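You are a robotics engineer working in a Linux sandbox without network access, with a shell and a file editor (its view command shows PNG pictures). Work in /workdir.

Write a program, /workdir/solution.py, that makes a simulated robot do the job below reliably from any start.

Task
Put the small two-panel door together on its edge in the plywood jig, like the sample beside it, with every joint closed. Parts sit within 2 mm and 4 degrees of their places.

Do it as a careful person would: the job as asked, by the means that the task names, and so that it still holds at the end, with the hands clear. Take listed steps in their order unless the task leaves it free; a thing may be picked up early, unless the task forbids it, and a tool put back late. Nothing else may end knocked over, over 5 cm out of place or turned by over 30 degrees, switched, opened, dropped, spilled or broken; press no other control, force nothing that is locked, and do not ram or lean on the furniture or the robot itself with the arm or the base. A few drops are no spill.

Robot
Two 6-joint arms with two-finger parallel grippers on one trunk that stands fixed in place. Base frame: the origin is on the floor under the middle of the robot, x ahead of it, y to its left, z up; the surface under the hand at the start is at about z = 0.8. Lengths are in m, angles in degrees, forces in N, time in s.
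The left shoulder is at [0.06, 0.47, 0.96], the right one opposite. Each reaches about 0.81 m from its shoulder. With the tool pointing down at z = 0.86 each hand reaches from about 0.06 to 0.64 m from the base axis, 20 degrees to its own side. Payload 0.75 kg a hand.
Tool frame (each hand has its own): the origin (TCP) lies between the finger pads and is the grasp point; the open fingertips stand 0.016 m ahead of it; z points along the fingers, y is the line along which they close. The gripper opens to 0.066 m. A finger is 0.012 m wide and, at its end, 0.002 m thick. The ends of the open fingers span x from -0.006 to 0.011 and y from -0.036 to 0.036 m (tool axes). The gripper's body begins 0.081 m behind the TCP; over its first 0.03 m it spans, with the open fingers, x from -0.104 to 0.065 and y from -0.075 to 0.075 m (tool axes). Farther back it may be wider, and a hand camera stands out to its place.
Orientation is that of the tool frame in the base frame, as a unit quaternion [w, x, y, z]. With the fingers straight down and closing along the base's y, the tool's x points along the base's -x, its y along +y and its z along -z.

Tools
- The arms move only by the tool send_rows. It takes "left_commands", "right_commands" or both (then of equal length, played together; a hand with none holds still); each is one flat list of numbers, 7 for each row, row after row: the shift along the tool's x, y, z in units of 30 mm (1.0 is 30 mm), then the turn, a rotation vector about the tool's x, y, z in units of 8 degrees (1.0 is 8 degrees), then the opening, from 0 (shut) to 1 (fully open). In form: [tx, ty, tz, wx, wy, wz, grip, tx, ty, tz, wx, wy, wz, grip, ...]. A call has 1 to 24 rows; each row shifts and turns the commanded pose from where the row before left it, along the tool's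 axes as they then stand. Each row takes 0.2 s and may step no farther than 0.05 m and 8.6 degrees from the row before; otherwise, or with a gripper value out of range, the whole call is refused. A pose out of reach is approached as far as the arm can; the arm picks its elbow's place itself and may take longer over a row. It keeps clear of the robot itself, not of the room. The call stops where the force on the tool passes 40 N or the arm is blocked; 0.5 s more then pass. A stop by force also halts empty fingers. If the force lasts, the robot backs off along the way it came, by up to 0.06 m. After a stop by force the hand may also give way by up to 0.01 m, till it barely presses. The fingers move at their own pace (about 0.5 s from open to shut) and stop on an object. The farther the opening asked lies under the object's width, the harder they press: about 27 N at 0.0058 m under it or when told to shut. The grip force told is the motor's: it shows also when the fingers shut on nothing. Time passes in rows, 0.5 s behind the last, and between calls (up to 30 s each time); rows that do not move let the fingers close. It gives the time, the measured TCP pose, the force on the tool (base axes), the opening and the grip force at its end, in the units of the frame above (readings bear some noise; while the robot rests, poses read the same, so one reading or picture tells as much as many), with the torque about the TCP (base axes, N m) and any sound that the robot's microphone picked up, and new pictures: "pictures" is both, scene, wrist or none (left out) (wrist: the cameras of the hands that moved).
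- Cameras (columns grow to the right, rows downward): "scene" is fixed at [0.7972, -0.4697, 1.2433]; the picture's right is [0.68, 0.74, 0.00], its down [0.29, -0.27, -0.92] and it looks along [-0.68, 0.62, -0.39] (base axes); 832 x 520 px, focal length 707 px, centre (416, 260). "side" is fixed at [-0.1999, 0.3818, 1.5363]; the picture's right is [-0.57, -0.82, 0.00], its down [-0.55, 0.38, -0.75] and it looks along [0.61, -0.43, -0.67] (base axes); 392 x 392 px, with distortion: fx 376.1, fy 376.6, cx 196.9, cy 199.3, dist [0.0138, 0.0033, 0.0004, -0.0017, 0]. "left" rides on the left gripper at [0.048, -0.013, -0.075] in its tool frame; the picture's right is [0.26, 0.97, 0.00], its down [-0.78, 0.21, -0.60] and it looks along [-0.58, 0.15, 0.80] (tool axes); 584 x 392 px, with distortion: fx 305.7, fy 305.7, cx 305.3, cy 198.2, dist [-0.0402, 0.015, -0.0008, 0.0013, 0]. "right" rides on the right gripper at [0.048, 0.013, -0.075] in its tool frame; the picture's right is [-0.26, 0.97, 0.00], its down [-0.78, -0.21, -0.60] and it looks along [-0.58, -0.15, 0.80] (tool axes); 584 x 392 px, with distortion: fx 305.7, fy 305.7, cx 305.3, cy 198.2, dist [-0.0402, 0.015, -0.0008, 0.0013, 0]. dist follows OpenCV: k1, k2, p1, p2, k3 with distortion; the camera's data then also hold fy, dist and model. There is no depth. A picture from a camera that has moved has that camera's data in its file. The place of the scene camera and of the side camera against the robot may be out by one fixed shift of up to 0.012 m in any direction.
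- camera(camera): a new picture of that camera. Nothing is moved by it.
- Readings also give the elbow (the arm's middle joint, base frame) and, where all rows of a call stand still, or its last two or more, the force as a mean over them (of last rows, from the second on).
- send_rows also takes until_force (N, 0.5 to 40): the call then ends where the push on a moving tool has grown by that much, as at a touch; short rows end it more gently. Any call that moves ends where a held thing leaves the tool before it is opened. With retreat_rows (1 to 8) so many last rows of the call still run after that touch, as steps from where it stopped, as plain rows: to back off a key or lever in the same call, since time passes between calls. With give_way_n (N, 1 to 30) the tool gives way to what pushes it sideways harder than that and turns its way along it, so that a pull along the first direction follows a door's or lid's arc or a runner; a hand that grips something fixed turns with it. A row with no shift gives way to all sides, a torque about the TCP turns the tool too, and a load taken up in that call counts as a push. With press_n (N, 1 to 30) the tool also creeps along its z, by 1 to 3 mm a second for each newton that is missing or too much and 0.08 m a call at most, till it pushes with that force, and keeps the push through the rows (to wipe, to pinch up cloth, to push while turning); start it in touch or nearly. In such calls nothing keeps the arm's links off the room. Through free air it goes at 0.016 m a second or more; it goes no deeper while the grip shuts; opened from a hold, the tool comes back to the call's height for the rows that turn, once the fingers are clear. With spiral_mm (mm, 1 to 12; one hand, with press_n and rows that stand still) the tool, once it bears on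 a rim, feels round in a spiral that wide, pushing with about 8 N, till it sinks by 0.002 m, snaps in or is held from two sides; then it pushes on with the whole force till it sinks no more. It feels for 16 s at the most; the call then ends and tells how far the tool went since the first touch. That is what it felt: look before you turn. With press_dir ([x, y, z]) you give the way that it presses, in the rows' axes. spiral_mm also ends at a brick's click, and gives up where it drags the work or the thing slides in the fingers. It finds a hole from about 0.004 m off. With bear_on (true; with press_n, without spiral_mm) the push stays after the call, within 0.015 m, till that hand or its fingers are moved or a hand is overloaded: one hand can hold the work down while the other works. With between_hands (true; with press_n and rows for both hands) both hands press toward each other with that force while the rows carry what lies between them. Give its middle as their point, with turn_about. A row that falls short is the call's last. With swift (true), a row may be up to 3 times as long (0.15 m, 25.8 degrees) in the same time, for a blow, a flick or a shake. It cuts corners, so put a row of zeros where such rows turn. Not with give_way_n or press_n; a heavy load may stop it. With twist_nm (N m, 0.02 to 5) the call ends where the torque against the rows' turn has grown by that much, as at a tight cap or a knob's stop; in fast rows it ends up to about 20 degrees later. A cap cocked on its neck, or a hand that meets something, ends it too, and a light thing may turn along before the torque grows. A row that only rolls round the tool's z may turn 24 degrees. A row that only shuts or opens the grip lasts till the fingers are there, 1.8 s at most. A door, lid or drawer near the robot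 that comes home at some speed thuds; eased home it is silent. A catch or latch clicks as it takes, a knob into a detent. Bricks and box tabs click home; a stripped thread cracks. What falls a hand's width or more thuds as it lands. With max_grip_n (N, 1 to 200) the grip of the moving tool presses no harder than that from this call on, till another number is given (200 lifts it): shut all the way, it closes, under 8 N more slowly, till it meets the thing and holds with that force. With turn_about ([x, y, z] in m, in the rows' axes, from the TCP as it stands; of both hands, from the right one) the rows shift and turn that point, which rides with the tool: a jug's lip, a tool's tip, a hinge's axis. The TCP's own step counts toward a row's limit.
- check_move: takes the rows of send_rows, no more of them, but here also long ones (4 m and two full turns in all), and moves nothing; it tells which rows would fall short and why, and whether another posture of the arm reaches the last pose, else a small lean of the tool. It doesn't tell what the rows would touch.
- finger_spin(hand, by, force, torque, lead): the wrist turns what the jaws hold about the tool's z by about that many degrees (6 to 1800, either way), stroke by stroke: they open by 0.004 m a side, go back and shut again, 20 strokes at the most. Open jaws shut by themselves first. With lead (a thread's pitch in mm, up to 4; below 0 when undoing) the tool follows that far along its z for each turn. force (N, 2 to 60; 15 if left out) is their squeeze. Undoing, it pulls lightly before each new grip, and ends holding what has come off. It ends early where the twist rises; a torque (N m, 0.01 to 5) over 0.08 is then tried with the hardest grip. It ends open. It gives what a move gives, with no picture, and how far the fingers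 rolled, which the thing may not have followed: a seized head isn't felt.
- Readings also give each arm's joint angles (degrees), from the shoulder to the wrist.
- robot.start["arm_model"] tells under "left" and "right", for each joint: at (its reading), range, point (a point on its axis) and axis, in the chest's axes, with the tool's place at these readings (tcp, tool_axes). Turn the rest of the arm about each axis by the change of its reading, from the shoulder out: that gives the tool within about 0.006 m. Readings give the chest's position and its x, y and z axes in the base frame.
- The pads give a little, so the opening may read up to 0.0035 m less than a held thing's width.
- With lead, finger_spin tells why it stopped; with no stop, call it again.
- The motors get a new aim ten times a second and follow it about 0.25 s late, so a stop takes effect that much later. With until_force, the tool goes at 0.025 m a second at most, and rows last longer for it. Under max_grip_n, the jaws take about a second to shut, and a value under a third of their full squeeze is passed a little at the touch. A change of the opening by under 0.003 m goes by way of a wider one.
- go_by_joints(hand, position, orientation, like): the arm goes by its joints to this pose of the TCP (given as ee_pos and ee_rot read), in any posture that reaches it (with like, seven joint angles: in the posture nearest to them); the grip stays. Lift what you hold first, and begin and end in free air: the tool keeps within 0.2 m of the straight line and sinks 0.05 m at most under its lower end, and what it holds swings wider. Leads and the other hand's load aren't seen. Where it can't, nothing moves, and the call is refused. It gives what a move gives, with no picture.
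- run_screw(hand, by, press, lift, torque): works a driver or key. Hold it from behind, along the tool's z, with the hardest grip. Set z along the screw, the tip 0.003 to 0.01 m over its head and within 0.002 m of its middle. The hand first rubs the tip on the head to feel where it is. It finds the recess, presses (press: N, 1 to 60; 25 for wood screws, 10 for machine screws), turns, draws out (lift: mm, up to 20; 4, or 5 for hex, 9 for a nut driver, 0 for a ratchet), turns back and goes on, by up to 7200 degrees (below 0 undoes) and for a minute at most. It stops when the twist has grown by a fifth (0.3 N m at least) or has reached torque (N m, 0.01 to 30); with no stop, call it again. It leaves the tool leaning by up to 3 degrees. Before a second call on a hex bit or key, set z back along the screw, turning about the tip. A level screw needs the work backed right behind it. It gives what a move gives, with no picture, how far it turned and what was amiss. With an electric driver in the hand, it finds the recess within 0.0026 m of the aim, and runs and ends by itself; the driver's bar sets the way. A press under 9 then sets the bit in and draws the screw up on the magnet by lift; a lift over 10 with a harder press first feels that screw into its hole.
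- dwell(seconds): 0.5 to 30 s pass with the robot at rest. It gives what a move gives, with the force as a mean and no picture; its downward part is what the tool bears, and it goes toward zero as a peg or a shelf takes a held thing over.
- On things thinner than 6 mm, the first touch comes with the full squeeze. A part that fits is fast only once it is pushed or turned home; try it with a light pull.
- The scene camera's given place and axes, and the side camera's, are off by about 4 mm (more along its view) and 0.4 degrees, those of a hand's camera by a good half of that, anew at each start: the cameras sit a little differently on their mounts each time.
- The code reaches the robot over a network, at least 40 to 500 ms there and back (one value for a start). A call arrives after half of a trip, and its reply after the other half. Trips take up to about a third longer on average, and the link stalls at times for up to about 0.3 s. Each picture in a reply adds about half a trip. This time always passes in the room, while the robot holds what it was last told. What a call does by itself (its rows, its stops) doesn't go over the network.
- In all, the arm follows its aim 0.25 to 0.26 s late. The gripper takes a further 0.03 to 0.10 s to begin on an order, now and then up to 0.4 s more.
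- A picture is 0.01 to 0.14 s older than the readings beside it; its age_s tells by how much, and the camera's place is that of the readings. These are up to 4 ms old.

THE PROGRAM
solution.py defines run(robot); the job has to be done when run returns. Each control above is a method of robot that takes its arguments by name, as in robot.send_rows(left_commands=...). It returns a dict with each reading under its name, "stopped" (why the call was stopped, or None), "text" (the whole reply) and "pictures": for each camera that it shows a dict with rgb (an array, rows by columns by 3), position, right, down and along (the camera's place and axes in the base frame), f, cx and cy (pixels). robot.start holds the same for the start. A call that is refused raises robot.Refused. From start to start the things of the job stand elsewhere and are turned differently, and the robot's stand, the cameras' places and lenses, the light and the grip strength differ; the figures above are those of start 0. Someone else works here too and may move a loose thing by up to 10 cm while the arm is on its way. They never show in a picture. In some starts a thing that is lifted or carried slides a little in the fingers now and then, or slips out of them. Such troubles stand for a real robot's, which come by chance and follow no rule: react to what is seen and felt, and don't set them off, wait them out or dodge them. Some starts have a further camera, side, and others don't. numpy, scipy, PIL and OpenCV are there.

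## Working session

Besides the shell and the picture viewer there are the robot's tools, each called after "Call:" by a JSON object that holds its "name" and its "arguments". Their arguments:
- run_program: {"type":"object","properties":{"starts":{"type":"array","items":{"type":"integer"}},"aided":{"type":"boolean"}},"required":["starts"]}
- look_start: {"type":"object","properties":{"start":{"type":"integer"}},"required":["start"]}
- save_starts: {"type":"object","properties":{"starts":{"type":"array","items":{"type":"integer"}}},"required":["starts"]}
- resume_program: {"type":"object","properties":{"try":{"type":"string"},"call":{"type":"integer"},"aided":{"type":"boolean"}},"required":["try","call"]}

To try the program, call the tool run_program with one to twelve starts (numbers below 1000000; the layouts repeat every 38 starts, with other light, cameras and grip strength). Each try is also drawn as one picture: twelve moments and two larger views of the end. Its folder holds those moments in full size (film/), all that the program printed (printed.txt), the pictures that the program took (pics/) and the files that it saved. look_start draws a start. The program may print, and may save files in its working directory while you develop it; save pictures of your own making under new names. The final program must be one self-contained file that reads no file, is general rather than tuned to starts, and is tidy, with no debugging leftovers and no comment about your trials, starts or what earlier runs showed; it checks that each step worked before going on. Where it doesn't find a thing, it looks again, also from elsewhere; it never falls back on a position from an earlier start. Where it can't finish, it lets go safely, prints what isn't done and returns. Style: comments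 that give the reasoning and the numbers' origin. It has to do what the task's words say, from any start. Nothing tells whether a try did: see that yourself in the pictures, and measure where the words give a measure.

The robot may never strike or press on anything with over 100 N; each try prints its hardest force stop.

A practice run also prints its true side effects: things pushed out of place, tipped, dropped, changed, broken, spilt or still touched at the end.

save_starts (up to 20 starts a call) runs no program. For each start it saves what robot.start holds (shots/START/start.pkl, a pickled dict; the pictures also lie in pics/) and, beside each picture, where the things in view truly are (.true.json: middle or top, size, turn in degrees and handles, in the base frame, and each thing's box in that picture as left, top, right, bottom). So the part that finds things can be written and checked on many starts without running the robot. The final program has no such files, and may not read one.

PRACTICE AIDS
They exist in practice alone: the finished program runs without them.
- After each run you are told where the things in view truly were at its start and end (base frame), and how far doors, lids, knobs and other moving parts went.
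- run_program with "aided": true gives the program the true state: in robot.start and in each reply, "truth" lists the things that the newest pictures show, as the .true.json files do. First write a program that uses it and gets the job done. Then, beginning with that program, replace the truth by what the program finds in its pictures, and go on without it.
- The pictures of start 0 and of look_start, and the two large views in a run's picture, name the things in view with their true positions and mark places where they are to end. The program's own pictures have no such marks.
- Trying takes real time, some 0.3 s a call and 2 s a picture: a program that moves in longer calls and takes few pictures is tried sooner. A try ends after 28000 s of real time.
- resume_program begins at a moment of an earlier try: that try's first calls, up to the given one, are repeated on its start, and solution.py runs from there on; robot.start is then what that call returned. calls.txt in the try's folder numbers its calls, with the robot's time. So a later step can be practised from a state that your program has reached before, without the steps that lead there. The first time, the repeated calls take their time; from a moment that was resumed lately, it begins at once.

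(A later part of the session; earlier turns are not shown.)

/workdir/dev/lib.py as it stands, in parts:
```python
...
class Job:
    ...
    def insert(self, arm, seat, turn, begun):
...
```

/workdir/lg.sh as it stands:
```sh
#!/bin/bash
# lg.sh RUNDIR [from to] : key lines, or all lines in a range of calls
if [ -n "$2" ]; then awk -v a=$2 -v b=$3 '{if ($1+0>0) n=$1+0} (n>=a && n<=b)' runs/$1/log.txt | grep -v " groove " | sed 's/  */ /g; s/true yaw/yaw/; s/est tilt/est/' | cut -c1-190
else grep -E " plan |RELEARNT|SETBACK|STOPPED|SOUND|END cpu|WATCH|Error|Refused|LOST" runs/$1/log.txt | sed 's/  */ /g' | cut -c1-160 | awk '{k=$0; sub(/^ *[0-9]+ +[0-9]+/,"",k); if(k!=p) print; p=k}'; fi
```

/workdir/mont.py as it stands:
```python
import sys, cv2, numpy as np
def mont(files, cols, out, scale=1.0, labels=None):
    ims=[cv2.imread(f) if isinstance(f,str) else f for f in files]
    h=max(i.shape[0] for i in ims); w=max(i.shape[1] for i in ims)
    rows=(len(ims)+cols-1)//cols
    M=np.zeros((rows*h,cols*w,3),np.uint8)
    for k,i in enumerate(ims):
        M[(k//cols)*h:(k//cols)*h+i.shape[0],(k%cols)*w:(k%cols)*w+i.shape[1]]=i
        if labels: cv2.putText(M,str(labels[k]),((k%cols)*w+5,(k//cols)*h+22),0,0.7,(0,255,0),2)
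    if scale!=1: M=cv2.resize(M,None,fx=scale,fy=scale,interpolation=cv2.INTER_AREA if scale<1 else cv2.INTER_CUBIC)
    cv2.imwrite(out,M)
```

```bash
cd /workdir; for s in 228 239 243 256 248 251 259 232 261; do echo "== $s"; ./lg.sh 028_start$s; done
```

```text
== 228
 16 62 plan bottom stile stile#33 0.59 left [] [stile#33] 
 31 103 plan cross rail rail#37 4.50 left [rail#35] [rail#35] 
 44 144 plan cross rail rail#37 0.48 left [] [] 
 61 192 plan right rail rail#35 1.24 right [] [] 
 82 247 plan left rail rail#36 2.29 left [] [] 
101 297 plan left panel panel#39 0.48 left [] [] 
126 366 plan right panel panel#38 3.14 left [] [] 
151 441 plan top stile stile#34 0.28 left [] [] 
158 465 track stile#34 0.59/0.59/0.34 LOST col 0.89 at [ 33.93 157.38 60.53] rv [ -3.08 179.82 0.68]
161 477 track stile#34 0.62/0.58/0.59 LOST col 0.75 at [ 2.33 1.05 200.41] rv [-179.8 -0.85 -0.01]
164 486 track stile#34 0.53/0.50/0.53 LOST col 0.75 at [ 1.07 0.59 201.74] rv [179.85 0.88 -0.47]
164 486 SETBACK the stile is not to be made out in the hand 
169 498 track stile#34 0.64/0.56/0.56 LOST col 0.74 at [ 1.9 0.37 199.3 ] rv [179.93 0.59 -0.85]
172 507 track stile#34 0.60/0.58/0.46 LOST col 0.74 at [ 3.69 0.28 200.26] rv [179.87 0.25 -0.01]
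172 507 SETBACK the stile is not to be made out in the hand 
180 529 track stile#34 0.60/0.60/0.63 LOST col 0.76 at [-194.84 167.47 17.84] rv [-178.46 1.96 1.8 ]
180 529 SETBACK the stile is not where it was put down 
196 590 track stile#34 0.56/0.58/0.57 LOST col 0.69 at [-195.75 167.18 17.77] rv [-179.44 2.16 0.12]
196 590 plan top stile stile#34 0.29 left [] [] 
219 663 END cpu 76.96 
== 239
 14 56 plan bottom stile stile#34 0.76 left [] [stile#34] 
 16 70 track stile#34 0.30/0.51/0.55 LOST col 0.71 at [-9.89 55.66 20.05] rv [ 4.04 10.88 175.77]
 16 70 SETBACK the stile is not where it was 
 30 123 plan bottom stile stile#34 0.93 left [] [stile#34] 
 76 233 SETBACK the stile does not go in 
107 329 plan cross rail rail#37 4.97 right [rail#35] [rail#35] 
119 370 plan right rail rail#37 0.89 left [] [] 
136 420 plan right rail rail#36 2.11 right [] [] 
152 464 plan left rail rail#35 2.70 left [] [] 
174 519 plan left panel panel#39 1.04 left [] [] 
196 578 plan right panel panel#38 6.58 left [] [] 
232 684 plan top stile stile#33 0.42 left [] [] 
247 728 track rail#37 0.63/0.72/0.70 LOST col 0.86 at [-0.49 -0.57 97.1 ] rv [ 0.01 -0.06 -0.79]
256 759 END cpu 81.34 
== 243
 16 62 plan bottom stile stile#33 0.98 left [] [stile#33] 
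 32 114 plan right rail rail#35 5.74 left [rail#37] [rail#35 rail#37] 
 45 161 plan right rail rail#35 1.82 left [] [rail#35] 
 46 174 SETBACK the rail has moved 
 63 239 plan right rail rail#35 4.27 left [] [rail#35] 
 75 290 track stile#33 0.00/0.00/0.00 LOST col 1.00 at [-0.62 -0.31 29.61] rv [-0.28 -0.01 -0.09]
 83 307 plan cross rail rail#36 1.08 right [] [] 
105 388 track stile#33 0.00/0.00/0.00 LOST col 1.00 at [-0.62 -0.26 29.52] rv [-0.26 0.01 -0.08]
112 403 plan cross rail rail#37 1.61 right [] [] 
130 456 plan left panel panel#39 0.28 left [] [] 
154 533 plan right panel panel#38 1.20 left [] [] 
180 612 plan top stile stile#34 0.16 left [] [] 
187 637 STOPPED stopped in row 9 (left hand): the held thing left the tool; the commanded pose is now the measured one t: 636.6 | left_ee_pos: [0.2606, 0.1117, 
187 637 SETBACK the left arm was stopped (stopped in row 9 (left hand): the held thing left the tool; the commanded pose is now the measured one) 
201 695 plan top stile stile#34 0.16 left [] [] 
223 769 END cpu 88.96 
== 256
 16 59 plan bottom stile stile#33 3.77 left [] [stile#33] 
 32 100 plan drag rail#37 right [-15.17 0.39 0. ] [ 0.19 0.24 -0.95] [ -4.51 -25.99 -6. ] 
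 61 205 plan right rail rail#35 1.30 right [] [] 
 78 257 plan cross rail rail#36 1.26 right [] [] 
 80 270 track rail#36 0.11/0.12/0.18 LOST col 0.08 at [-360.17 167.26 2.7 ] rv [ 0.95 -129.55 -117.47]
 80 270 SETBACK the rail is not where it was 
 95 324 track rail#36 0.11/0.13/0.20 LOST col 0.03 at [-361.76 166.19 7.97] rv [-18.69 124.89 113.35]
 95 324 plan cross rail rail#36 1.22 right [] [] 
116 385 plan left rail rail#37 4.77 right [] [] 
123 406 STOPPED stopped in row 13 (right hand): the held thing left the tool; the commanded pose is now the measured one t: 406.4 | left_ee_pos: [0.3002, 0.5124
123 406 SETBACK the right arm was stopped (stopped in row 13 (right hand): the held thing left the tool; the commanded pose is now the measured one) 
138 464 plan left rail rail#37 3.76 right [] [] 
169 547 plan left panel panel#39 0.54 left [] [] 
194 614 plan right panel panel#38 2.74 left [] [] 
218 679 plan top stile stile#34 0.57 left [] [] 
247 767 END cpu 98.20 
== 248
 16 61 plan bottom stile stile#34 0.54 right [] [stile#34] 
 46 138 plan left rail rail#36 1.47 right [] [] 
 62 187 plan cross rail rail#37 1.50 right [] [] 
 72 225 track stile#34 0.00/0.00/0.00 LOST col 1.00 at [ 0.14 0.11 29.44] rv [-0.1 0.17 0.18]
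 81 244 plan right rail rail#35 1.62 right [] [] 
100 301 plan left panel panel#39 1.25 right [] [] 
127 373 plan right panel panel#38 3.40 right [] [] 
136 402 STOPPED stopped in row 9 (right hand): the held thing left the tool; the commanded pose is now the measured one t: 402.1 | left_ee_pos: [0.3017, 0.5126,
136 402 SETBACK the right arm was stopped (stopped in row 9 (right hand): the held thing left the tool; the commanded pose is now the measured one) 
151 461 plan right panel panel#38 2.32 right [] [] 
175 530 plan top stile stile#33 0.23 right [] [] 
184 562 STOPPED stopped in row 9 (right hand): the held thing left the tool; the commanded pose is now the measured one t: 561.7 | left_ee_pos: [0.2997, 0.5113,
184 562 SETBACK the right arm was stopped (stopped in row 9 (right hand): the held thing left the tool; the commanded pose is now the measured one) 
200 624 track stile#34 0.70/0.73/0.71 LOST col 1.00 at [ 0.33 -0.85 29.64] rv [-0.6 -0.27 -0.01]
200 624 plan top stile stile#33 0.18 right [] [] 
223 703 END cpu 70.68 
== 251
 16 63 plan drag stile#33 left [-18.19 -4.16 0. ] [ 0.1 -0.06 -0.99] [ 1.1 3.84 35.22] 
 41 169 plan drag stile#33 left [-4.18 -4.66 0. ] [ 0.08 -0.01 -1. ] [ -1.13 -27.02 3.14] 
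 65 264 plan bottom stile stile#33 5.99 left [] [stile#33] 
 95 350 plan right rail rail#37 1.28 right [] [] 
113 404 plan cross rail rail#36 0.72 right [] [] 
121 431 track stile#33 0.00/0.00/0.00 LOST col 1.00 at [-0.06 -0.49 29.65] rv [0.34 0.1 0.08]
129 446 plan left rail rail#35 7.74 right [] [] 
159 526 plan left panel panel#39 1.08 left [] [] 
182 591 plan right panel panel#38 4.28 left [] [] 
221 700 plan top stile stile#34 0.49 left [] [] 
245 768 END cpu 107.50 
== 259
 14 60 plan bottom stile stile#33 0.63 left [] [stile#33] 
 42 128 plan drag rail#35 left [12.84 14.36 0. ] [ 0.1 -0.11 -0.99] [-3.01 27. 2.63] 
 66 218 plan right rail rail#37 5.47 right [rail#35] [rail#35] 
 78 262 plan right rail rail#37 1.49 right [] [] 
 99 321 plan cross rail rail#36 2.58 right [] [] 
118 372 plan left rail rail#35 5.56 left [] [] 
129 410 track stile#33 0.00/0.00/0.00 LOST col 1.00 at [-0.3 -0.46 29.64] rv [ 0.25 -0.75 -179.89]
136 423 plan left panel panel#39 0.51 left [] [] 
162 492 plan right panel panel#38 2.13 left [] [] 
192 571 plan top stile stile#34 0.22 left [] [] 
202 599 track rail#37 0.00/0.00/0.00 LOST col 1.00 at [-112.15 -0.62 97. ] rv [-0.06 -0.21 0.15]
209 616 track rail#37 0.00/0.00/0.00 LOST col 1.00 at [-112.56 -0.38 96.88] rv [-0.09 -0.27 0.47]
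220 656 END cpu 89.70 
== 232
 16 58 plan bottom stile stile#33 0.48 right [] [stile#33] 
 32 97 plan drag rail#35 right [29.21 -1.48 0. ] [ 0. -0.04 -1. ] [ 0.43 -26.96 3.98] 
 54 179 plan right rail rail#36 1.15 right [] [] 
 63 211 track stile#33 0.00/0.00/0.00 LOST col 1.00 at [ 0.62 -0.62 29.63] rv [ -0.04 -0.86 -179.97]
 70 224 plan cross rail rail#37 3.42 right [] [] 
 80 261 track stile#33 0.00/0.00/0.00 LOST col 1.00 at [ 0.41 -0.53 29.56] rv [ -0.09 0.01 -179.99]
 87 274 plan left rail rail#35 4.69 right [] [] 
 96 302 track stile#33 0.00/0.00/0.00 LOST col 1.00 at [ 0.38 -0.51 29.55] rv [ -0.09 0.03 -179.99]
100 309 track stile#33 0.00/0.00/0.00 LOST col 1.00 at [ 0.38 -0.51 29.56] rv [ -0.09 0.02 -179.99]
103 314 plan left panel panel#39 1.16 right [] [] 
113 348 track rail#37 0.00/0.00/0.00 LOST col 1.00 at [ 0.51 -0.6 96.8 ] rv [ 0.29 179.89 0.43]
125 372 plan right panel panel#38 1.88 right [] [] 
150 439 plan top stile stile#34 0.12 right [] [] 
182 538 END cpu 64.09 
== 261
 16 60 plan bottom stile stile#33 4.21 right [] [stile#33] 
 33 104 plan cross rail rail#35 1.05 right [] [] 
 51 161 plan right rail rail#37 1.89 right [] [] 
 71 212 plan left rail rail#36 4.13 right [] [] 
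 88 259 plan left panel panel#39 0.99 left [] [] 
112 327 plan right panel panel#38 3.76 left [] [] 
149 433 plan top stile stile#34 0.20 right [] [] 
158 461 track rail#35 0.00/0.00/0.00 LOST col 1.00 at [ 0.31 -0.86 96.98] rv [ -0.39 0.55 179.73]
158 461 track rail#37 0.00/0.00/0.00 LOST col 1.00 at [-112.55 -0.53 96.73] rv [180. 0.05 -0.2 ]
177 520 END cpu 60.86 
```

```bash
cd /workdir && ./lg.sh 028_start228 150 200; grep -n " groove stile#34" runs/028_start228/log.txt | sed 's/  */ /g' | cut -c1-150; ls runs/028_start228/ov | tail -40 | tr '\n' ' '
```

```text
151 441 track panel#38 0.83/0.82/0.83 col 1.00 at [-57.11 0.05 96.44] rv [ -0.2 -0.16 -179.77]
151 441 placed right panel panel#38 True at [-57.11 0.05 96.44] rv [ -0.2 -0.16 -179.77]
151 441 plan top stile stile#34 0.28 left [] [] 
154 457 track stile#34 0.71/0.71/0.68 col 0.83 at [ 32.64 155.61 17.78] rv [ -3.4 179.68 0.18]
156 461 grasp stile#34 left [0.11 0.4 0.2 ] [-0.02 0.39 -0.92] [[-10. 0. -5.]] 18.00 
158 465 track stile#34 0.59/0.59/0.34 LOST col 0.89 at [ 33.93 157.38 60.53] rv [ -3.08 179.82 0.68]
158 465 deliver left [top stile] [0.09 inf] 
161 477 track rail#37 0.85 col 1.00 at [-0.84 -0.31 97.26] rv [ 0.02 0.06 179.55]
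161 477 track rail#35 0.94 col 1.00 at [-112.86 -0.14 97.27] rv [-0.06 -0.28 -0.31]
161 477 track rail#36 0.86 col 1.00 at [111.53 -0.39 97.27] rv [ 0.01 0.01 179.34]
161 477 track stile#34 0.62/0.58/0.59 LOST col 0.75 at [ 2.33 1.05 200.41] rv [-179.8 -0.85 -0.01]
161 477 see stile#34 [-1.29 1.31 36.06 -1.45 1.31 35.64] 2.22 
163 485 observer 5.17 150 [-211.01 -107.16 50.72] 
164 486 track rail#37 0.90 col 1.00 at [-0.93 -0.38 97.38] rv [ -0.33 -0.11 179.58]
164 486 track rail#35 0.95 col 1.00 at [-112.75 -0.01 97.16] rv [ 0.06 -0.5 -0.37]
164 486 track rail#36 0.81/0.80/0.79 col 1.00 at [111.49 -0.5 97.37] rv [ 0.03 0.07 179.14]
164 486 track stile#34 0.53/0.50/0.53 LOST col 0.75 at [ 1.07 0.59 201.74] rv [179.85 0.88 -0.47]
164 486 see stile#34 [-0.9 0.96 37.18 -1.08 0.95 36.57] 2.73 
164 486 SETBACK the stile is not to be made out in the hand 
165 490 deliver left [top stile] [0.09 inf] 
169 498 track rail#37 0.87 col 1.00 at [-0.91 -0.4 97.41] rv [ -0.34 -0.1 179.47]
169 498 track rail#35 0.96 col 1.00 at [-112.77 -0.14 97.2 ] rv [ 0.01 -0.47 -0.59]
169 498 track rail#36 0.87 col 1.00 at [111.49 -0.51 97.39] rv [ -0.16 -0.07 178.97]
169 498 track stile#34 0.64/0.56/0.56 LOST col 0.74 at [ 1.9 0.37 199.3 ] rv [179.93 0.59 -0.85]
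169 498 see stile#34 [-0.63 0.7 34.35 -0.71 0.7 34.58] 3.14 
171 506 observer 4.66 150 [-209.71 -107.95 40.17] 
172 507 track rail#37 0.86 col 1.00 at [-0.87 -0.41 97.44] rv [ -0.2 -0.07 179.51]
172 507 track rail#35 0.89 col 1.00 at [-112.88 -0.22 97.29] rv [-0.02 -0.5 -0.72]
172 507 track rail#36 0.81/0.82/0.79 col 1.00 at [111.43 -0.51 97.48] rv [ -0.22 0.02 178.83]
172 507 track stile#34 0.60/0.58/0.46 LOST col 0.74 at [ 3.69 0.28 200.26] rv [179.87 0.25 -0.01]
172 507 see stile#34 [-0.41 0.49 36.08 -0.42 0.49 35.93] 3.52 
172 507 SETBACK the stile is not to be made out in the hand 
180 529 track stile#34 0.60/0.60/0.63 LOST col 0.76 at [-194.84 167.47 17.84] rv [-178.46 1.96 1.8 ]
180 529 SETBACK the stile is not where it was put down 
196 590 track panel#38 0.76/0.79/0.78 col 0.99 at [-57.6 -0.47 96.68] rv [ 0.05 -0.19 -179.92]
196 590 track panel#39 0.69/0.69/0.69 col 0.99 at [53.54 -0.6 96.42] rv [ -0.11 0.13 179.99]
196 590 track stile#33 0.71/0.74/0.74 col 0.99 at [-0.61 -0.19 29.91] rv [ 0.16 0.35 -0.04]
196 590 track stile#34 0.56/0.58/0.57 LOST col 0.69 at [-195.75 167.18 17.77] rv [-179.44 2.16 0.12]
196 590 track rail#35 0.92 col 1.00 at [-113.31 -0.35 97.36] rv [-0.06 -0.25 -0.33]
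196 590 track rail#36 0.86 col 0.98 at [111.63 -0.47 97.14] rv [ 0.36 0.08 179.36]
196 590 track rail#37 0.93 col 0.96 at [-0.69 -0.4 97.23] rv [ -0.2 0.1 179.92]
196 590 candidate stile 0.99 0.97 [280.32 -33.63 817.57] -0.06 30.489431 False 
196 590 stock [panel#38 panel#39 stile#33 rail#35 rail#36 rail#37 stile#34] [] [bottom stile cross rail right rail left rail left panel right panel] 
 panel#38 PANEL [0. 0.] at [-57.59 -0.44 96.66] rv [ 0.13 -0.2 -179.93]
 panel#39 PANEL [0. 0.] at [53.47 -0.61 96.41] rv [ -0.1 0.13 179.98]
 stile#33 STILE [8. 0.] at [-0.64 -0.19 29.9 ] rv [ 0.17 0.36 -0.04]
 rail#35 END_RAIL [ 2.81 -8. ] at [-113.28 -0.33 97.35] rv [-0.06 -0.24 -0.32]
 rail#36 END_RAIL [ 2.42 -8. ] at [111.57 -0.47 97.15] rv [ 0.37 0.08 179.35]
 rail#37 CROSS_RAIL [8. 6.] at [-0.69 -0.41 97.22] rv [ -0.18 0.09 179.92]
 stile#34 STILE [ 0. -8.] at [-103.44 165.01 17.57] rv [ 2.16 179.96 0.81]
196 590 plan top stile stile#34 0.29 left [] [] 
198 603 track stile#34 0.99 col 1.00 at [-103.67 165. 17.52] rv [ -2.12 -179.92 -0.46]
200 607 grasp stile#34 left [-0.69 1.33 -1.1 ] [-0.01 -0.38 -0.92] [[10. 0. -5.]] 18.00 
17: 16 62 groove stile#34 -1 left 7.59 1.03 1.00 6 
18: 16 62 groove stile#34 -1 left 7.73 1.03 1.00 7 
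19: 16 62 groove stile#34 -1 left 3.29 1.06 1.00 6 
20: 16 62 groove stile#34 -1 left 5.67 1.07 1.00 15 
21: 16 62 groove stile#34 -1 right 5.75 1.06 1.00 15 
22: 16 62 groove stile#34 -1 right 5.40 1.10 1.00 7 
23: 16 62 groove stile#34 -1 right 3.78 1.05 1.00 15 
24: 16 62 groove stile#34 -1 right 3.15 1.05 1.00 15 
25: 16 62 groove stile#34 -1 scene 3.71 1.06 1.00 15 
159:154 457 groove stile#34 -1 scene 3.83 1.07 1.00 9 
160:154 457 groove stile#34 -1 left 14.63 1.04 1.00 10 
163:158 465 groove stile#34 -1 scene 3.71 1.07 1.00 6 
164:158 465 groove stile#34 -1 left 20.00 1.06 1.00 7 
207:196 590 groove stile#34 1 left 4.74 1.10 1.00 4 
208:196 590 groove stile#34 1 left 4.28 1.10 1.00 8 
209:196 590 groove stile#34 1 left 7.95 1.09 1.00 7 
210:196 590 groove stile#34 1 right 7.73 1.05 1.00 14 
211:196 590 groove stile#34 1 right 4.13 1.05 1.00 14 
212:196 590 groove stile#34 1 scene 3.91 1.05 1.00 15 
223:198 603 groove stile#34 -1 scene 4.07 1.06 1.00 9 
224:198 603 groove stile#34 -1 left 11.92 1.05 1.00 10 
227:202 611 groove stile#34 -1 scene 3.87 1.04 1.00 7 
126_scene.jpg 130_left.jpg 130_scene.jpg 134_left.jpg 134_scene.jpg 139_left.jpg 139_right.jpg 139_scene.jpg 151_left.jpg 151_right.jpg 151_scene.jpg 154_left.jpg 154_scene.jpg 158_left.jpg 158_scene.jpg 161_left.jpg 161_scene.jpg 164_left.jpg 164_right.jpg 164_scene.jpg 169_left.jpg 169_scene.jpg 172_left.jpg 172_right.jpg 172_scene.jpg 180_left.jpg 180_scene.jpg 198_left.jpg 198_scene.jpg 202_left.jpg 202_scene.jpg 205_left.jpg 205_scene.jpg 210_left.jpg 210_scene.jpg 213_left.jpg 213_scene.jpg 215_left.jpg 217_right.jpg 219_scene.jpg 
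```

```bash
cd /workdir && ./lg.sh 028_start239 14 110 | cut -c1-170
```

```text
 14 56 track panel#38 0.79/0.79/0.80 col 1.00 at [250.74 61.94 60.77] rv [ 0.08 -0.02 0.02]
 14 56 track panel#39 0.85/0.84/0.85 col 1.00 at [250.8 118.3 60.93] rv [ 0.34 -0.09 0.16]
 14 56 candidate stile 0.98 0.91 [347.61 112.12 817.56] -0.05 20.083118 False 
 14 56 candidate stile 0.81 0.69 [350.52 133.59 817.47] -0.40 -2.1332963 False 
 14 56 candidate stile 0.94 0.83 [432.59 59.01 817.75] 0.07 19.261547 False 
 14 56 candidate rail 0.89 0.99 [563.88 54.05 809.28] -0.05 10.570854 False 
 14 56 candidate rail 0.93 0.99 [ 397.54 -283.22 809.22] 0.10 50.0 False 
 14 56 candidate rail 0.88 1.00 [ 328.57 -111.87 817.28] -0.16 4.4283066 False 
 14 56 stock [panel#38 panel#39 stile#33 stile#34 rail#35 rail#36 rail#37] [] [] 
 panel#38 PANEL [0. 0.] at [250.68 61.97 60.82] rv [ 0.08 -0.06 0.02]
 panel#39 PANEL [0. 0.] at [250.69 118.3 60.92] rv [ 0.32 -0.1 0.16]
 stile#33 STILE [ 0. -8.] at [ 40.24 152.86 17.51] rv [ 13.32 179.45 0.69]
 stile#34 STILE [8. 0.] at [-13.58 68.47 17.67] rv [ 0.04 -0.23 176.19]
 rail#35 END_RAIL? [1.76 0. ] at [-18.83 -62.66 9.28] rv [-68. 71.57 -72.62]
 rail#36 END_RAIL? [ 4.56 -1.58] at [-355.76 104.19 9.3 ] rv [ 29.88 -110.33 -110.58]
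 rail#37 CROSS_RAIL? [8. 0.] at [-184.13 172.87 17.28] rv [-77.75 -63.24 -78.18]
 14 56 plan bottom stile stile#34 0.76 left [] [stile#34] 
 16 70 track stile#34 0.30/0.51/0.55 LOST col 0.71 at [-9.89 55.66 20.05] rv [ 4.04 10.88 175.77]
 16 70 SETBACK the stile is not where it was 
 30 123 track panel#38 0.76 col 1.00 at [250.61 62.02 60.83] rv [-0.09 0.14 0.01]
 30 123 track panel#39 0.78/0.78/0.78 col 0.98 at [250.67 118.55 60.94] rv [0.39 0.07 0. ]
 30 123 track stile#33 0.99 col 0.89 at [ 40.22 152.83 17.66] rv [ -13.32 -179.5 -0.78]
 30 123 track stile#34 0.47/0.67/0.72 col 0.78 at [-34.91 59.52 17.75] rv [ 0.2 0.4 175.87]
 30 123 track rail#35 0.89 col 0.96 at [-19.06 -62.79 9.36] rv [-68.2 71.53 -72.63]
 30 123 track rail#36 0.90 col 0.96 at [-355.83 104.22 9.37] rv [ 28.81 -110.19 -110.01]
 30 123 track rail#37 0.91 col 0.98 at [-184.21 172.77 17.18] rv [-77.98 -63.31 -77.87]
 30 123 stock [panel#38 panel#39 stile#33 stile#34 rail#35 rail#36 rail#37] [] [] 
 panel#38 PANEL [0. 0.] at [250.52 62.01 60.85] rv [-0.12 0.14 0.02]
 panel#39 PANEL [0. 0.] at [250.53 118.54 60.94] rv [0.37 0.06 0.02]
 stile#33 STILE [ 0. -8.] at [ 40.16 152.81 17.66] rv [ 13.31 179.51 0.73]
 stile#34 STILE [8. 0.] at [-34.95 59.52 17.74] rv [ 0.17 0.41 175.87]
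 rail#35 END_RAIL? [3.56 0. ] at [-19.06 -62.79 9.38] rv [-68.21 71.53 -72.64]
 rail#36 END_RAIL? [ 8. -3.32] at [-355.81 104.23 9.37] rv [ 28.79 -110.21 -110. ]
 rail#37 CROSS_RAIL? [8. 0.] at [-184.21 172.77 17.18] rv [-77.98 -63.31 -77.87]
 30 123 plan bottom stile stile#34 0.93 left [] [stile#34] 
 32 135 track stile#34 0.83/0.82/0.84 col 0.89 at [-33.33 59.65 17.78] rv [ -0.17 -0.31 175.89]
 34 139 grasp stile#34 left [ 0.78 -0.7 -1.43] [-0.02 -0.26 -0.97] [[10. 0. 11.]] 18.00 
 36 143 track stile#34 0.80/0.79/0.79 col 0.93 at [-34.92 60.17 58.75] rv [ -0.64 -0.85 175.75]
 36 143 deliver left [bottom stile] [ inf 0.49] 
 38 147 track stile#34 0.78/0.75/0.77 col 0.96 at [-0.81 1.02 60.24] rv [ 0.1 -0.35 179.96]
 38 147 see stile#34 [-1. -0.83 30.61 -1.17 -0.83 30.88] 0.37 
 42 155 peck stile#34 15.60 1.20 1.05 [5.79 4.41] -4.71 
 44 160 push stile#34 -1.88 [ 0.34 -0.05 5.76 0.97 -0.04 7.3 ] 1 
 46 165 push stile#34 -1.95 [ 0.36 -0.91 6.35 1.03 -0.91 6.7 ] 2 
 48 170 push stile#34 -2.03 [ 0.2 -1.42 5.13 0.83 -1.41 7.35] 3 
 49 171 track stile#34 0.74/0.62/0.61 col 0.97 at [-2.63 -0.65 36.44] rv [ 6.6 0.39 179.86]
 49 171 see stile#34 [ 0.79 -4.25 -2.17 0.67 -3.58 16.14] 0.52 
 51 175 track stile#34 0.76/0.76/0.75 col 0.96 at [-3.19 -0.06 58.47] rv [ -6.34 0.28 -179.77]
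 51 175 see stile#34 [-0.25 -4.73 20.2 0.28 -4.11 37.82] 0.40 
 53 180 peck stile#34 15.60 0.70 0.65 [4.94 4. ] -5.95 
 55 184 push stile#34 -0.48 [ 1.07 -0.69 6.2 0.92 -0.67 8.98] 1 
 57 189 push stile#34 -0.97 [ 0.43 -1.11 6.57 0.76 -1.1 8.35] 2 
 59 194 push stile#34 -1.26 [ 0.58 -0.92 6.36 0.92 -0.91 8.07] 3 
 60 195 track stile#34 0.79/0.68/0.70 col 0.99 at [-1.95 -0.62 36.83] rv [ 6.16 0.85 179.89]
 60 195 see stile#34 [ 0.84 -3.44 -1.17 0.74 -2.86 15.92] 0.35 
 62 199 track stile#34 0.77/0.77/0.78 col 0.98 at [-2.58 -0.7 58.52] rv [ -6.16 -0.35 -179.86]
 62 199 see stile#34 [ 0.72 -4.07 20.51 0.84 -3.49 37.62] 0.40 
 64 207 observer 4.28 118 [-250.81 -102.22 106.36] 
 65 208 track stile#34 0.75/0.73/0.74 col 0.96 at [-2.05 -0.41 59.07] rv [ -5.86 -0.4 -179.84]
 65 208 see stile#34 [ 0.37 -3.45 21.47 0.62 -2.92 37.74] 0.29 
 68 214 peck stile#34 15.60 0.90 0.82 [4.68 4.68] -7.64 
 70 219 push stile#34 -0.50 [0.87 0.06 6.79 0.62 0.07 8.3 ] 1 
 72 224 push stile#34 -0.97 [ 0.91 -0.58 6.98 0.96 -0.58 7.97] 2 
 74 229 push stile#34 -1.12 [ 1.01 -0.94 6.6 0.92 -0.94 7.97] 3 
 75 230 track stile#34 0.72/0.74/0.77 col 0.98 at [-18.59 -0.67 37.6 ] rv [ 6.26 0.6 179.81]
 75 230 see stile#34 [ 1.03 -20.11 -0.55 0.61 -19.5 16.84] 0.26 
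 76 233 SETBACK the stile does not go in 
 80 247 track stile#34 0.84/0.93 col 0.99 at [-220.08 73.14 250.45] rv [-24.92 75.9 78.84]
 80 247 deliver left [bottom stile] [ inf 0.79] 
 82 254 track stile#34 0.95 col 0.97 at [-0.19 -0.77 64.21] rv [ -0.07 0.51 -179.96]
 82 254 see stile#34 [ 0.59 -0.21 34.61 0.74 -0.21 34.81] 0.26 
 87 263 peck stile#34 15.60 inf 0.87 [4.49 4.55] -5.87 
 88 265 push stile#34 -5.00 [ 0.92 -0.57 -0.41 0.39 -0.57 0.19] 0 
 89 266 track stile#34 1.00 col 1.00 at [-0.4 -0.48 29.54] rv [ -0.01 0.08 179.98]
 89 266 see stile#34 [ 0.53 -0.4 0.06 0.45 -0.4 0.02] 0.35 
 92 271 track stile#34 0.94 col 1.00 at [-0.12 -0.23 29.74] rv [ -0.16 -2.08 179.95]
 92 271 placed bottom stile stile#34 True at [-0.12 -0.23 29.74] rv [ -0.16 -2.08 179.95]
107 329 track panel#38 0.80/0.80/0.80 col 1.00 at [250.32 62.08 60.64] rv [ 0.19 0.33 -0.15]
107 329 track panel#39 0.84/0.83/0.82 col 1.00 at [250.4 118.14 60.82] rv [0.09 0.17 0.09]
107 329 track stile#33 0.98 col 0.94 at [ 40.2 152.87 17.4 ] rv [ 13.33 179.44 0.93]
107 329 track stile#34 0.94 col 0.95 at [-0.36 -0.27 29.65] rv [ 0.07 1.36 -179.98]
107 329 track rail#35 0.87 col 0.96 at [-19. -62.81 9.28] rv [-68.14 71.57 -72.39]
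107 329 track rail#36 0.94 col 1.00 at [-355.88 103.99 9.31] rv [ 30.94 -110.58 -111.29]
107 329 track rail#37 0.92 col 1.00 at [-184.19 172.6 16.74] rv [-77.56 -63.1 -77.75]
107 329 stock [panel#38 panel#39 stile#33 stile#34 rail#35 rail#36 rail#37] [] [bottom stile] 
 panel#38 PANEL [0. 0.] at [250.32 62.09 60.66] rv [ 0.21 0.35 -0.15]
 panel#39 PANEL [0. 0.] at [250.32 118.14 60.87] rv [0.1 0.19 0.07]
 stile#33 STILE [ 0. -8.] at [ 40.15 152.85 17.4 ] rv [ 13.31 179.44 0.85]
 stile#34 STILE [ 8. -4.92] at [-0.36 -0.27 29.64] rv [ 0.07 1.34 -179.98]
 rail#35 END_RAIL? [5.31 0. ] at [-19.03 -62.8 9.29] rv [-68.15 71.57 -72.39]
 rail#36 END_RAIL? [ 8. -3.32] at [-355.85 103.98 9.28] rv [ 30.94 -110.59 -111.28]
 rail#37 CROSS_RAIL? [8. 0.] at [-184.19 172.6 16.74] rv [-77.56 -63.1 -77.75]
107 329 plan cross rail rail#37 4.97 right [rail#35] [rail#35] 
109 347 track rail#35 0.93 col 1.00 at [-18.88 -62.58 9.14] rv [-67.18 72.17 -71.93]
```

```bash
cd /workdir && cat src/p3_belief.py
```

```text
# --------------------------------------------------------------------------------------
# What is known: one Kalman filter over the poses of arms, cameras and things
# --------------------------------------------------------------------------------------

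class Belief:
    """Frames, and the joint covariance P of their errors (six entries each)."""

    def __init__(self):
        self.frames, self.P = [], np.zeros((0, 0))

    def correct(self, x):
        for frame, step in zip(self.frames, x.reshape(-1, 6)):
            frame.correct(step)

    def save(self):
        return self.P.copy(), [dict(vars(frame)) for frame in self.frames]

    def restore(self, saved):
        self.P = saved[0].copy()
        for frame, state in zip(self.frames, saved[1]):
            vars(frame).update(state)


class Frame:
    """An uncertain pose, given in its parent's axes."""

    def __init__(self, belief, local, sigma, parent=None):
        self.belief, self.span = belief, slice(len(belief.P), len(belief.P) + 6)
        belief.frames.append(self)
        belief.P = np.pad(belief.P, (0, 6))
        self.put(local, sigma, parent)

    @property
    def T(self):
        return self.local if self.parent is None else self.parent.T @ self.local

    def put(self, local, sigma, parent=None):
        self.local, self.parent = local, parent
        self.fade(0, sigma)

    def fade(self, keep, sigma):
        """Keeps that share of the frame's error, and adds new ones (six sizes, or a mode a row)."""
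        P, modes = self.belief.P, np.diag(sigma) if np.ndim(sigma) == 1 else sigma
        P[self.span] *= keep
        P[:, self.span] *= keep
        P[self.span, self.span] += modes.T @ modes

    def correct(self, step):
        self.local = nudge(self.local, step)

    def own_jacobian(self):
        return np.eye(6)

    def jacobian(self, at):
        """How the belief's entries shift the point `at`, riding with this frame, and turn it."""
        J = np.zeros((6, len(self.belief.P))) if self.parent is None else self.parent.jacobian(at)
        axes = np.eye(3) if self.parent is None else self.parent.T[:3, :3]
        carry = np.r_[lever(at - self.T[:3, 3]), np.eye(6)[3:]]
        J[:, self.span] = carry @ np.kron(np.eye(2), axes) @ self.own_jacobian()
        return J

    def attach(self, parent):
        """From now on the frame rides with `parent`, or with None it stays where it is."""
        T, P = self.T, self.belief.P
        J, origin = self.jacobian(T[:3, 3]), np.eye(4)
        if parent is not None:
            J, origin = J - parent.jacobian(T[:3, 3]), parent.T
        change = np.eye(len(P))
        change[self.span] = np.kron(np.eye(2), origin[:3, :3].T) @ J
        self.belief.P = change @ P @ change.T
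        self.local, self.parent = inverse(origin) @ T, parent


class Joints(Frame):
    """The tool's pose at the joint readings q; its six errors are the joints' zero offsets."""

    offsets = q = np.zeros(6)

    def correct(self, step):
        self.offsets = self.offsets + step
        self.local = forward(self.q + self.offsets)

    def own_jacobian(self):
        return jacobian(self.q + self.offsets)


class Thing(Frame):
    """A fixture or a part. A `snug` part stands in a slot.

    By the odds of its `grooves` a part is taken to be of a `kind`. That is also the `shape`
    that is fitted to pictures once it is certain; until then its `blank` is.
    """

    def __init__(self, belief, name, shape, T, sigma):
        super().__init__(belief, T, sigma)
        self.name, self.shape, self.kind, self.blank = name, shape, shape, shape
        self.snug, self.grooves = False, np.zeros(2)

    @property
    def solid(self):
        return self.shape.boxes, self.T


# --------------------------------------------------------------------------------------
# Pictures, and the fit of known shapes to their edges
# --------------------------------------------------------------------------------------

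BINS = 12


def camera_pose(picture):
    u, _, v = np.linalg.svd(np.array([picture[k] for k in ("right", "down", "along")], float).T)
    return pose(u @ v, picture["position"])


class View:
    """One picture with its edges, its wood colours and where the robot hides the view."""

    def __init__(self, picture, camera, robot_solids):
        self.camera, self.robot_solids = camera, robot_solids
        self.focal = np.array([picture["f"], picture.get("fy", picture["f"])])
        self.centre = np.array([picture["cx"], picture["cy"]]) - 0.5
        self.dist = np.array(picture.get("dist", np.zeros(5)), float)
        rgb = cv2.GaussianBlur(np.float32(picture["rgb"]), (0, 0), 0.7)
        self.size = np.array(rgb.shape[1::-1])
        self.image = rgb @ np.float32([[1 / 3, 1, -0.5], [1 / 3, 0, 1], [1 / 3, -1, -0.5]])

        # Warmth is log(red / blue) over that of the pale bench: about 0.45 on plywood and
        # 0.6 to 1.3 on maple, whatever the brightness. The casts differ by up to 0.15.
        self.light = rgb.max(-1)
        warmth = np.log((rgb[..., 0] + 2) / (rgb[..., 2] + 2))
        pale = (self.light > 100) & (warmth < 0.25)
        tint, self.bench_light = [np.median(v[pale]) if pale.sum() > 2000 else usual
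                                  for v, usual in ((warmth, 0.07), (self.light, 170))]
        self.warmth = warmth - tint

        # The robot is black; so is its table, hence only black within its outline counts.
        black = np.uint8((self.light < 100) & (self.light - rgb.min(-1) < 8 + 0.25 * self.light))
        black = cv2.dilate(cv2.morphologyEx(black, cv2.MORPH_OPEN, np.ones((3, 3))), np.ones((9, 9)))
        grid = np.stack(np.meshgrid(*[np.arange(4, n + 4, 8) for n in self.size]), -1)
        outline = cast(self.T[:3, 3], self.rays(grid), robot_solids)[1] >= 0
        outline = cv2.dilate(np.uint8(outline.reshape(grid.shape[:2])), np.ones((5, 5)))
        self.hidden = black * np.kron(outline, np.ones((8, 8)))[:len(rgb), :self.size[0]] > 0
        self.hidden = np.pad(self.hidden[4:-4, 4:-4], 4, constant_values=True)

    @property
    def T(self):
        return self.camera.T

    def to_edge(self):
        """For each of BINS directions, how many eighths of a pixel off such an edge runs."""
        level = cv2.GaussianBlur(self.image[..., 0], (0, 0), 1.5)[..., None] + 25
        gx, gy = (cv2.Sobel(self.image, cv2.CV_32F, *k, scale=250) / level for k in ((1, 0), (0, 1)))
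        a, b, c = (gx * gx).sum(-1), (gy * gy).sum(-1), (gx * gy).sum(-1)
        angle, size = np.arctan2(2 * c, a - b) / 2, np.sqrt((a + b) / 2 + np.hypot((a - b) / 2, c))
        edges = cv2.Canny(np.int16(size * np.cos(angle)), np.int16(size * np.sin(angle)), 50, 100,
                          L2gradient=True) * ~self.hidden > 0
        return np.stack([cv2.convertScaleAbs(np.minimum(32, cv2.distanceTransform(
            np.uint8(~edges | (np.cos(2 * (angle - k * np.pi / BINS)) < np.cos(30 * DEG))),
            cv2.DIST_L2, 3)), alpha=8) for k in range(BINS)])

    def colour_odds(self, wood):
        """For each pixel, the log odds that it shows this wood. Maple is warmer than plywood."""
        if wood == "maple":
            odds = (self.warmth - 0.62) * 8
        else:
            odds = np.minimum((self.warmth - 0.2) * 8, (0.6 * self.bench_light - self.light) / 15)
        return cv2.dilate(np.clip(odds, -2, 0.5), np.ones((3, 3)))

    def nearness(self, u, bins, blur):
        """Whether the places u can be seen, and from 0 to 1 how near to such edges they are."""
        seen, index = self.pixel(u)
        return seen, np.exp(-0.5 * (np.arange(256) / (8 * blur)) ** 2)[self.to_edge[(bins, *index)]]

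    def project(self, X):
        T = self.T
        local = T[:3, :3].T @ X.reshape(-1, 3).T - (T[:3, 3] @ T[:3, :3])[:, None]
        x, y = np.clip(local[:2] / np.maximum(local[2], MM), -1.6, 1.6)
        (k1, k2, p1, p2), r = self.dist[:4], x * x + y * y
        scale = 1 + (k1 + k2 * r) * r + 2 * p2 * x + 2 * p1 * y
        return np.stack([(x * scale + p2 * r) * self.focal[0] + self.centre[0],
                         (y * scale + p1 * r) * self.focal[1] + self.centre[1]], -1).reshape(X.shape[:-1] + (2,))

    def slope(self, X):
        """How the pixels of the points X change with them (2 x 3 each)."""
        steps = self.project(X[..., None, :] + np.eye(4, 3) * 1e-6)
        return np.swapaxes(steps[..., :3, :] - steps[..., 3:, :], -1, -2) / 1e-6

    def rays(self, pixels):
        x = cv2.undistortPoints(((pixels - self.centre) / self.focal).reshape(-1, 1, 2),
                                np.eye(3), self.dist)[:, 0]
        return np.c_[x, np.ones(len(x))] @ self.T[:3, :3].T

    def pixel(self, u):
        """Whether the places u can be seen, and their index into the picture."""
        index = tuple(np.clip(u[..., k] + 0.5, 0, self.size[k] - 1).astype(int) for k in (1, 0))
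        return ~self.hidden[index], index

    def sees(self, X, solids):
        """Which of the points X are in the picture and hidden by neither solids nor robot."""
        eye = self.T[:3, 3]
        return self.pixel(self.project(X))[0] & ((X - eye) @ self.T[:3, 2] > 0.03) & in_sight(eye, X, solids)

    def outline(self, shape, T, solids, pitch, whole=False):
        """Points about `pitch` pixels apart on the shape's edges that no solid hides.

        Gives their numbers, places, pixels and the edges' normals in the picture.
        """
        camera, R = self.T, T[:3, :3]
        eye, X = camera[:3, 3], apply(T, shape.points)
        facing = unit((eye - X) @ R)
        k = np.flatnonzero((np.maximum((shape.face_a * facing).sum(1), (shape.face_b * facing).sum(1)) > 0.02)
                           & ((X - eye) @ camera[:3, 2] > 0.03))
        u = self.project(X[k])
        along = self.project(X[k] + shape.along[k] @ R.T * MM) - u
        scale = np.linalg.norm(along, axis=1) + 1e-9
        keep = (shape.rank[k] % np.maximum(1, np.round(pitch / (1.5 * scale))) == 0) \
            & (shape.to_corner[k] / MM * scale > 2) & (whole | ((u > -30) & (u < self.size + 30)).all(1))
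        k, u, along = k[keep], u[keep], along[keep]
        proud = X[k] + (shape.face_a + shape.face_b)[k] @ R.T * (shape.ease + 0.2 * MM)
        keep = cast(eye, proud - eye, solids)[0] > 1
        return k[keep], X[k[keep]], u[keep], unit(along[keep])[:, ::-1] * [1, -1]

    def edges_near(self, u, normal, window):
        """Along each normal, the offset of the likeliest edge and its contrast."""
        s = np.arange(-window - 2, window + 2.1, 0.5)
        line = u[:, None] + s[:, None] * normal[:, None]
        profile = sum(cv2.remap(self.image, np.float32(line + (normal[:, ::-1] * [a, -a])[:, None]),
                                None, cv2.INTER_LINEAR, borderMode=cv2.BORDER_REPLICATE)
                      for a in (-1.2, 0, 1.2)) / 3
        change = np.linalg.norm(profile[:, 3:] - profile[:, :-3], axis=-1) / 1.5
        a, b, c, s = change[:, :-2], change[:, 1:-1], change[:, 2:], s[1:-4] + 0.75
        contrast = b / ((profile[:, 4:-1, 0] + profile[:, 1:-4, 0]) / 2 + 25)
        contrast *= (b >= a) & (b > c) & (contrast > 0.025)
        best = np.arange(len(u)), (np.minimum(contrast, 0.12) * np.exp(-0.85 * (s / window) ** 2)).argmax(1)
        return s[best[1]] + 0.25 * ((a - c) / np.minimum(a - 2 * b + c, -1e-6))[best], contrast[best]


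def direction_bin(normal):
    return np.round(np.arctan2(normal[..., 1], normal[..., 0]) / np.pi * BINS).astype(int) % BINS


def against(view, thing):
    """How the belief's entries move the thing against the view's camera (6 x entries)."""
    at = thing.T[:3, 3]
    return thing.jacobian(at) - view.camera.jacobian(at)


def search(frame, pairs, solids, rng):
    """Tries poses all over the frame's uncertainty; gives the correction that fits best.

    A cross-entropy search on the distance to like-running edges. It is left out where
    the outlines are known to a pixel or so, which `fit` takes in by itself.
    """
    P = frame.belief.P
    G = frame.jacobian(frame.T[:3, 3])
    modes = np.linalg.solve(np.linalg.cholesky(G @ P @ G.T + 1e-12 * np.eye(6)), G @ P).T
    groups = []
    for view, thing in pairs:
        k, X, u, normal = view.outline(thing.shape, thing.T, solids, 5)
        # A long edge counts little more than a short one, which alone fixes the way along it.
        edge = thing.shape.edge[k]
        keep = rng.random(len(k)) < 1.3 / np.sqrt(np.bincount(edge)[edge])
        X, u, normal = X[keep], u[keep], normal[keep]
        J = view.slope(X) @ lever(X - thing.T[:3, 3]) @ (against(view, thing) @ modes)
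        groups.append((view, u, direction_bin(normal), J))
    shifts = np.concatenate([np.linalg.norm(group[3], axis=(1, 2)) for group in groups])
    if len(shifts) < 15 or np.percentile(shifts, 80) < 1.5:
        return np.zeros(len(P))
    every = len(shifts) // 400 + 1
    tries = rng.normal(size=(1500, 6))
    for blur in np.geomspace(np.clip(np.median(shifts) / 2, 2, 6), 1.2, 9):
        score = -0.5 * (tries ** 2).sum(1)
        for view, u, bins, J in groups:
            seen, near = view.nearness(u[::every] + np.tensordot(tries, J[::every], (1, 2)), bins[::every], blur)
            score += np.where(seen, near, 0.35).sum(1)
        best = tries[np.argsort(-score)[:40]]
        scatter = rng.multivariate_normal(np.zeros(6), 0.4 * np.cov(best.T) + 1e-5 * np.eye(6), 480)
        tries = np.r_[best, np.tile(best, (12, 1)) + scatter]
    return modes @ best[0]


def measure(view, thing, solids, window):
    """Edge offsets in pixels, their weights, and how they change with the thing's step."""
    k, X, u, normal = view.outline(thing.shape, thing.T, solids, 5)
    edge, apart = thing.shape.edge[k], u[:, None] - u
    # Two edges that nearly coincide in the picture blur into one, and tell nothing.
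    twin = (np.abs((apart * normal[:, None]).sum(-1)) < 3) & ((apart ** 2).sum(-1) < 30) \
        & (np.abs(normal @ normal.T) > 0.9) & (edge[:, None] != edge)
    keep, eye = view.pixel(u)[0], view.T[:3, 3]
    if keep.any() and thing.shape.wood == "walnut":
        # Inner edges of dark wood are too faint to blur its outline, and too round from nearby.
        outer = np.any([cast(eye, view.rays(u + beside), [thing.solid])[1] < 0 for beside in (normal, -normal)], 0)
        twin &= outer | ~outer[:, None]
        keep &= np.linalg.norm(X - eye, axis=1) > np.where(outer, 0.07, 0.12)
    keep &= ~twin.any(1)
    if not keep.any():
        return None
    X, normal, edge = X[keep], normal[keep], edge[keep]
    offset, contrast = view.edges_near(u[keep], normal, window)
    # A point is good to 0.3 px, but those of one edge share another 0.2 px; edges that lie
    # on the bench are smeared by their shadow.
    length = np.bincount(edge)[edge]
    weight = np.minimum(contrast / 0.08, 1) / (0.09 + 0.04 * length)
    weight[X[:, 2] < BENCH + 2 * MM] *= 0.1
    slope = (normal[:, None] @ view.slope(X) @ lever(X - thing.T[:3, 3]))[:, 0]
    return offset, weight, slope, length ** -0.5


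def fit(belief, pairs, solids, start):
    """Updates the belief from the edges of (view, thing) pairs, beginning at `start`.

    An iterated filter step with robust weights. `solids` gives the present occluders.
    Returns the share of edge points that were found, and how many there were to find.
    """
    x, P = start, belief.P
    belief.correct(x)
    for window in (4, 3, 2):
        occluders = solids()
        seen = [(view, thing, *edges) for view, thing in pairs
                if (edges := measure(view, thing, occluders, window))]
        if not seen:
            belief.correct(-x)
            return 0.0, 0
        G = np.concatenate([against(view, thing) for view, thing, *_ in seen])
        # The shapes are not exact, so no picture tells more than this.
        S = G @ P @ G.T + np.diag(np.tile(spread(0.1, 0.05), len(seen)) ** 2)
        y = now = (G @ x).reshape(-1, 6)
        for cut in np.linspace(window, window / 2, 5):
            A, b = np.zeros_like(S), np.zeros(len(S))
            for n, (_, _, offset, weight, g, _) in enumerate(seen):
                miss = offset - g @ (y[n] - now[n])
                gw = g.T * weight * np.maximum(1 - (miss / cut) ** 2, 0) ** 2
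                block = slice(6 * n, 6 * n + 6)
                A[block, block], b[block] = gw @ g, gw @ (offset + g @ now[n])
            gain = np.linalg.inv(np.eye(len(S)) + A @ S)
            y = (S @ gain @ b).reshape(-1, 6)
        x, before = P @ G.T @ gain @ b, x
        belief.correct(x - before)
    P = P - P @ G.T @ gain @ A @ G @ P
    belief.P = (P + P.T) / 2
    # An edge is found within 0.9 px, or from nearby within the 0.45 mm that its rounding blurs.
    found = np.concatenate([(weight > 0) & (np.abs(offset - g @ (y[n] - now[n]))
                                            < np.maximum(0.9, np.linalg.norm(g[:, :3], axis=1) * 0.45 * MM))
                            for n, (_, _, offset, weight, g, _) in enumerate(seen)])
    return np.average(found, weights=np.concatenate([entry[-1] for entry in seen])), len(found)
```

```bash
cd /workdir && cat dev/rp.py; python - <<'EOF'
import sys; sys.path.insert(0,'/workdir/dev')
from mont import mont
mont(['runs/028_start228/ov/154_scene.jpg','runs/028_start228/ov/154_left.jpg','runs/028_start239/ov/032_scene.jpg','runs/028_start239/ov/032_left.jpg'],2,'v/a.png',0.5)
EOF
```

```text
"""Records of runs: replies with their pictures; a robot that replays them."""
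import pickle,glob,cv2,os
def records(run):
    f=open(f'/workdir/runs/{run}/rec.pkl','rb'); out=[]
    try:
        for _ in range(100000): out.append(pickle.load(f))
    except (EOFError,pickle.UnpicklingError): pass
    files={c:sorted(glob.glob(f'/workdir/runs/{run}/pics/*_{c}.png'),key=lambda f:int(os.path.basename(f).split('_')[0])) for c in('left','right','scene','side')}
    for _,_,o in out:
        for c,p in o['pictures'].items(): p['file']=files[c].pop(0) if files[c] else None
    return out
def loaded(o): return dict(o,pictures={c:dict(p,rgb=cv2.imread(p['file'])[...,::-1].copy()) for c,p in o['pictures'].items()})
def pic(run,n,cam): return records(run)[n][2]['pictures'][cam]['file']
class End(BaseException): pass
class Replay:
    Refused=RuntimeError
    def __init__(s,run,upto=10**9): s.rec=records(run); s.start=loaded(s.rec[0][2]); s.n=0; s.upto=upto; s.off=0
    def __getattr__(s,name):
        def f(**kw):
            s.n+=1
            if s.n>=len(s.rec) or s.n>s.upto: raise End
            nm,k,o=s.rec[s.n]
            if k!=kw and not s.off:
                import numpy as np
                if nm!=name or k.keys()!=kw.keys() or any(len(k[a])!=len(kw[a]) or np.abs(np.subtract(k[a],kw[a])).max()>1e-3 for a in k if 'comm' in a): s.off=s.n; print('diverged at',s.n)
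            return loaded(o)
        return f
```

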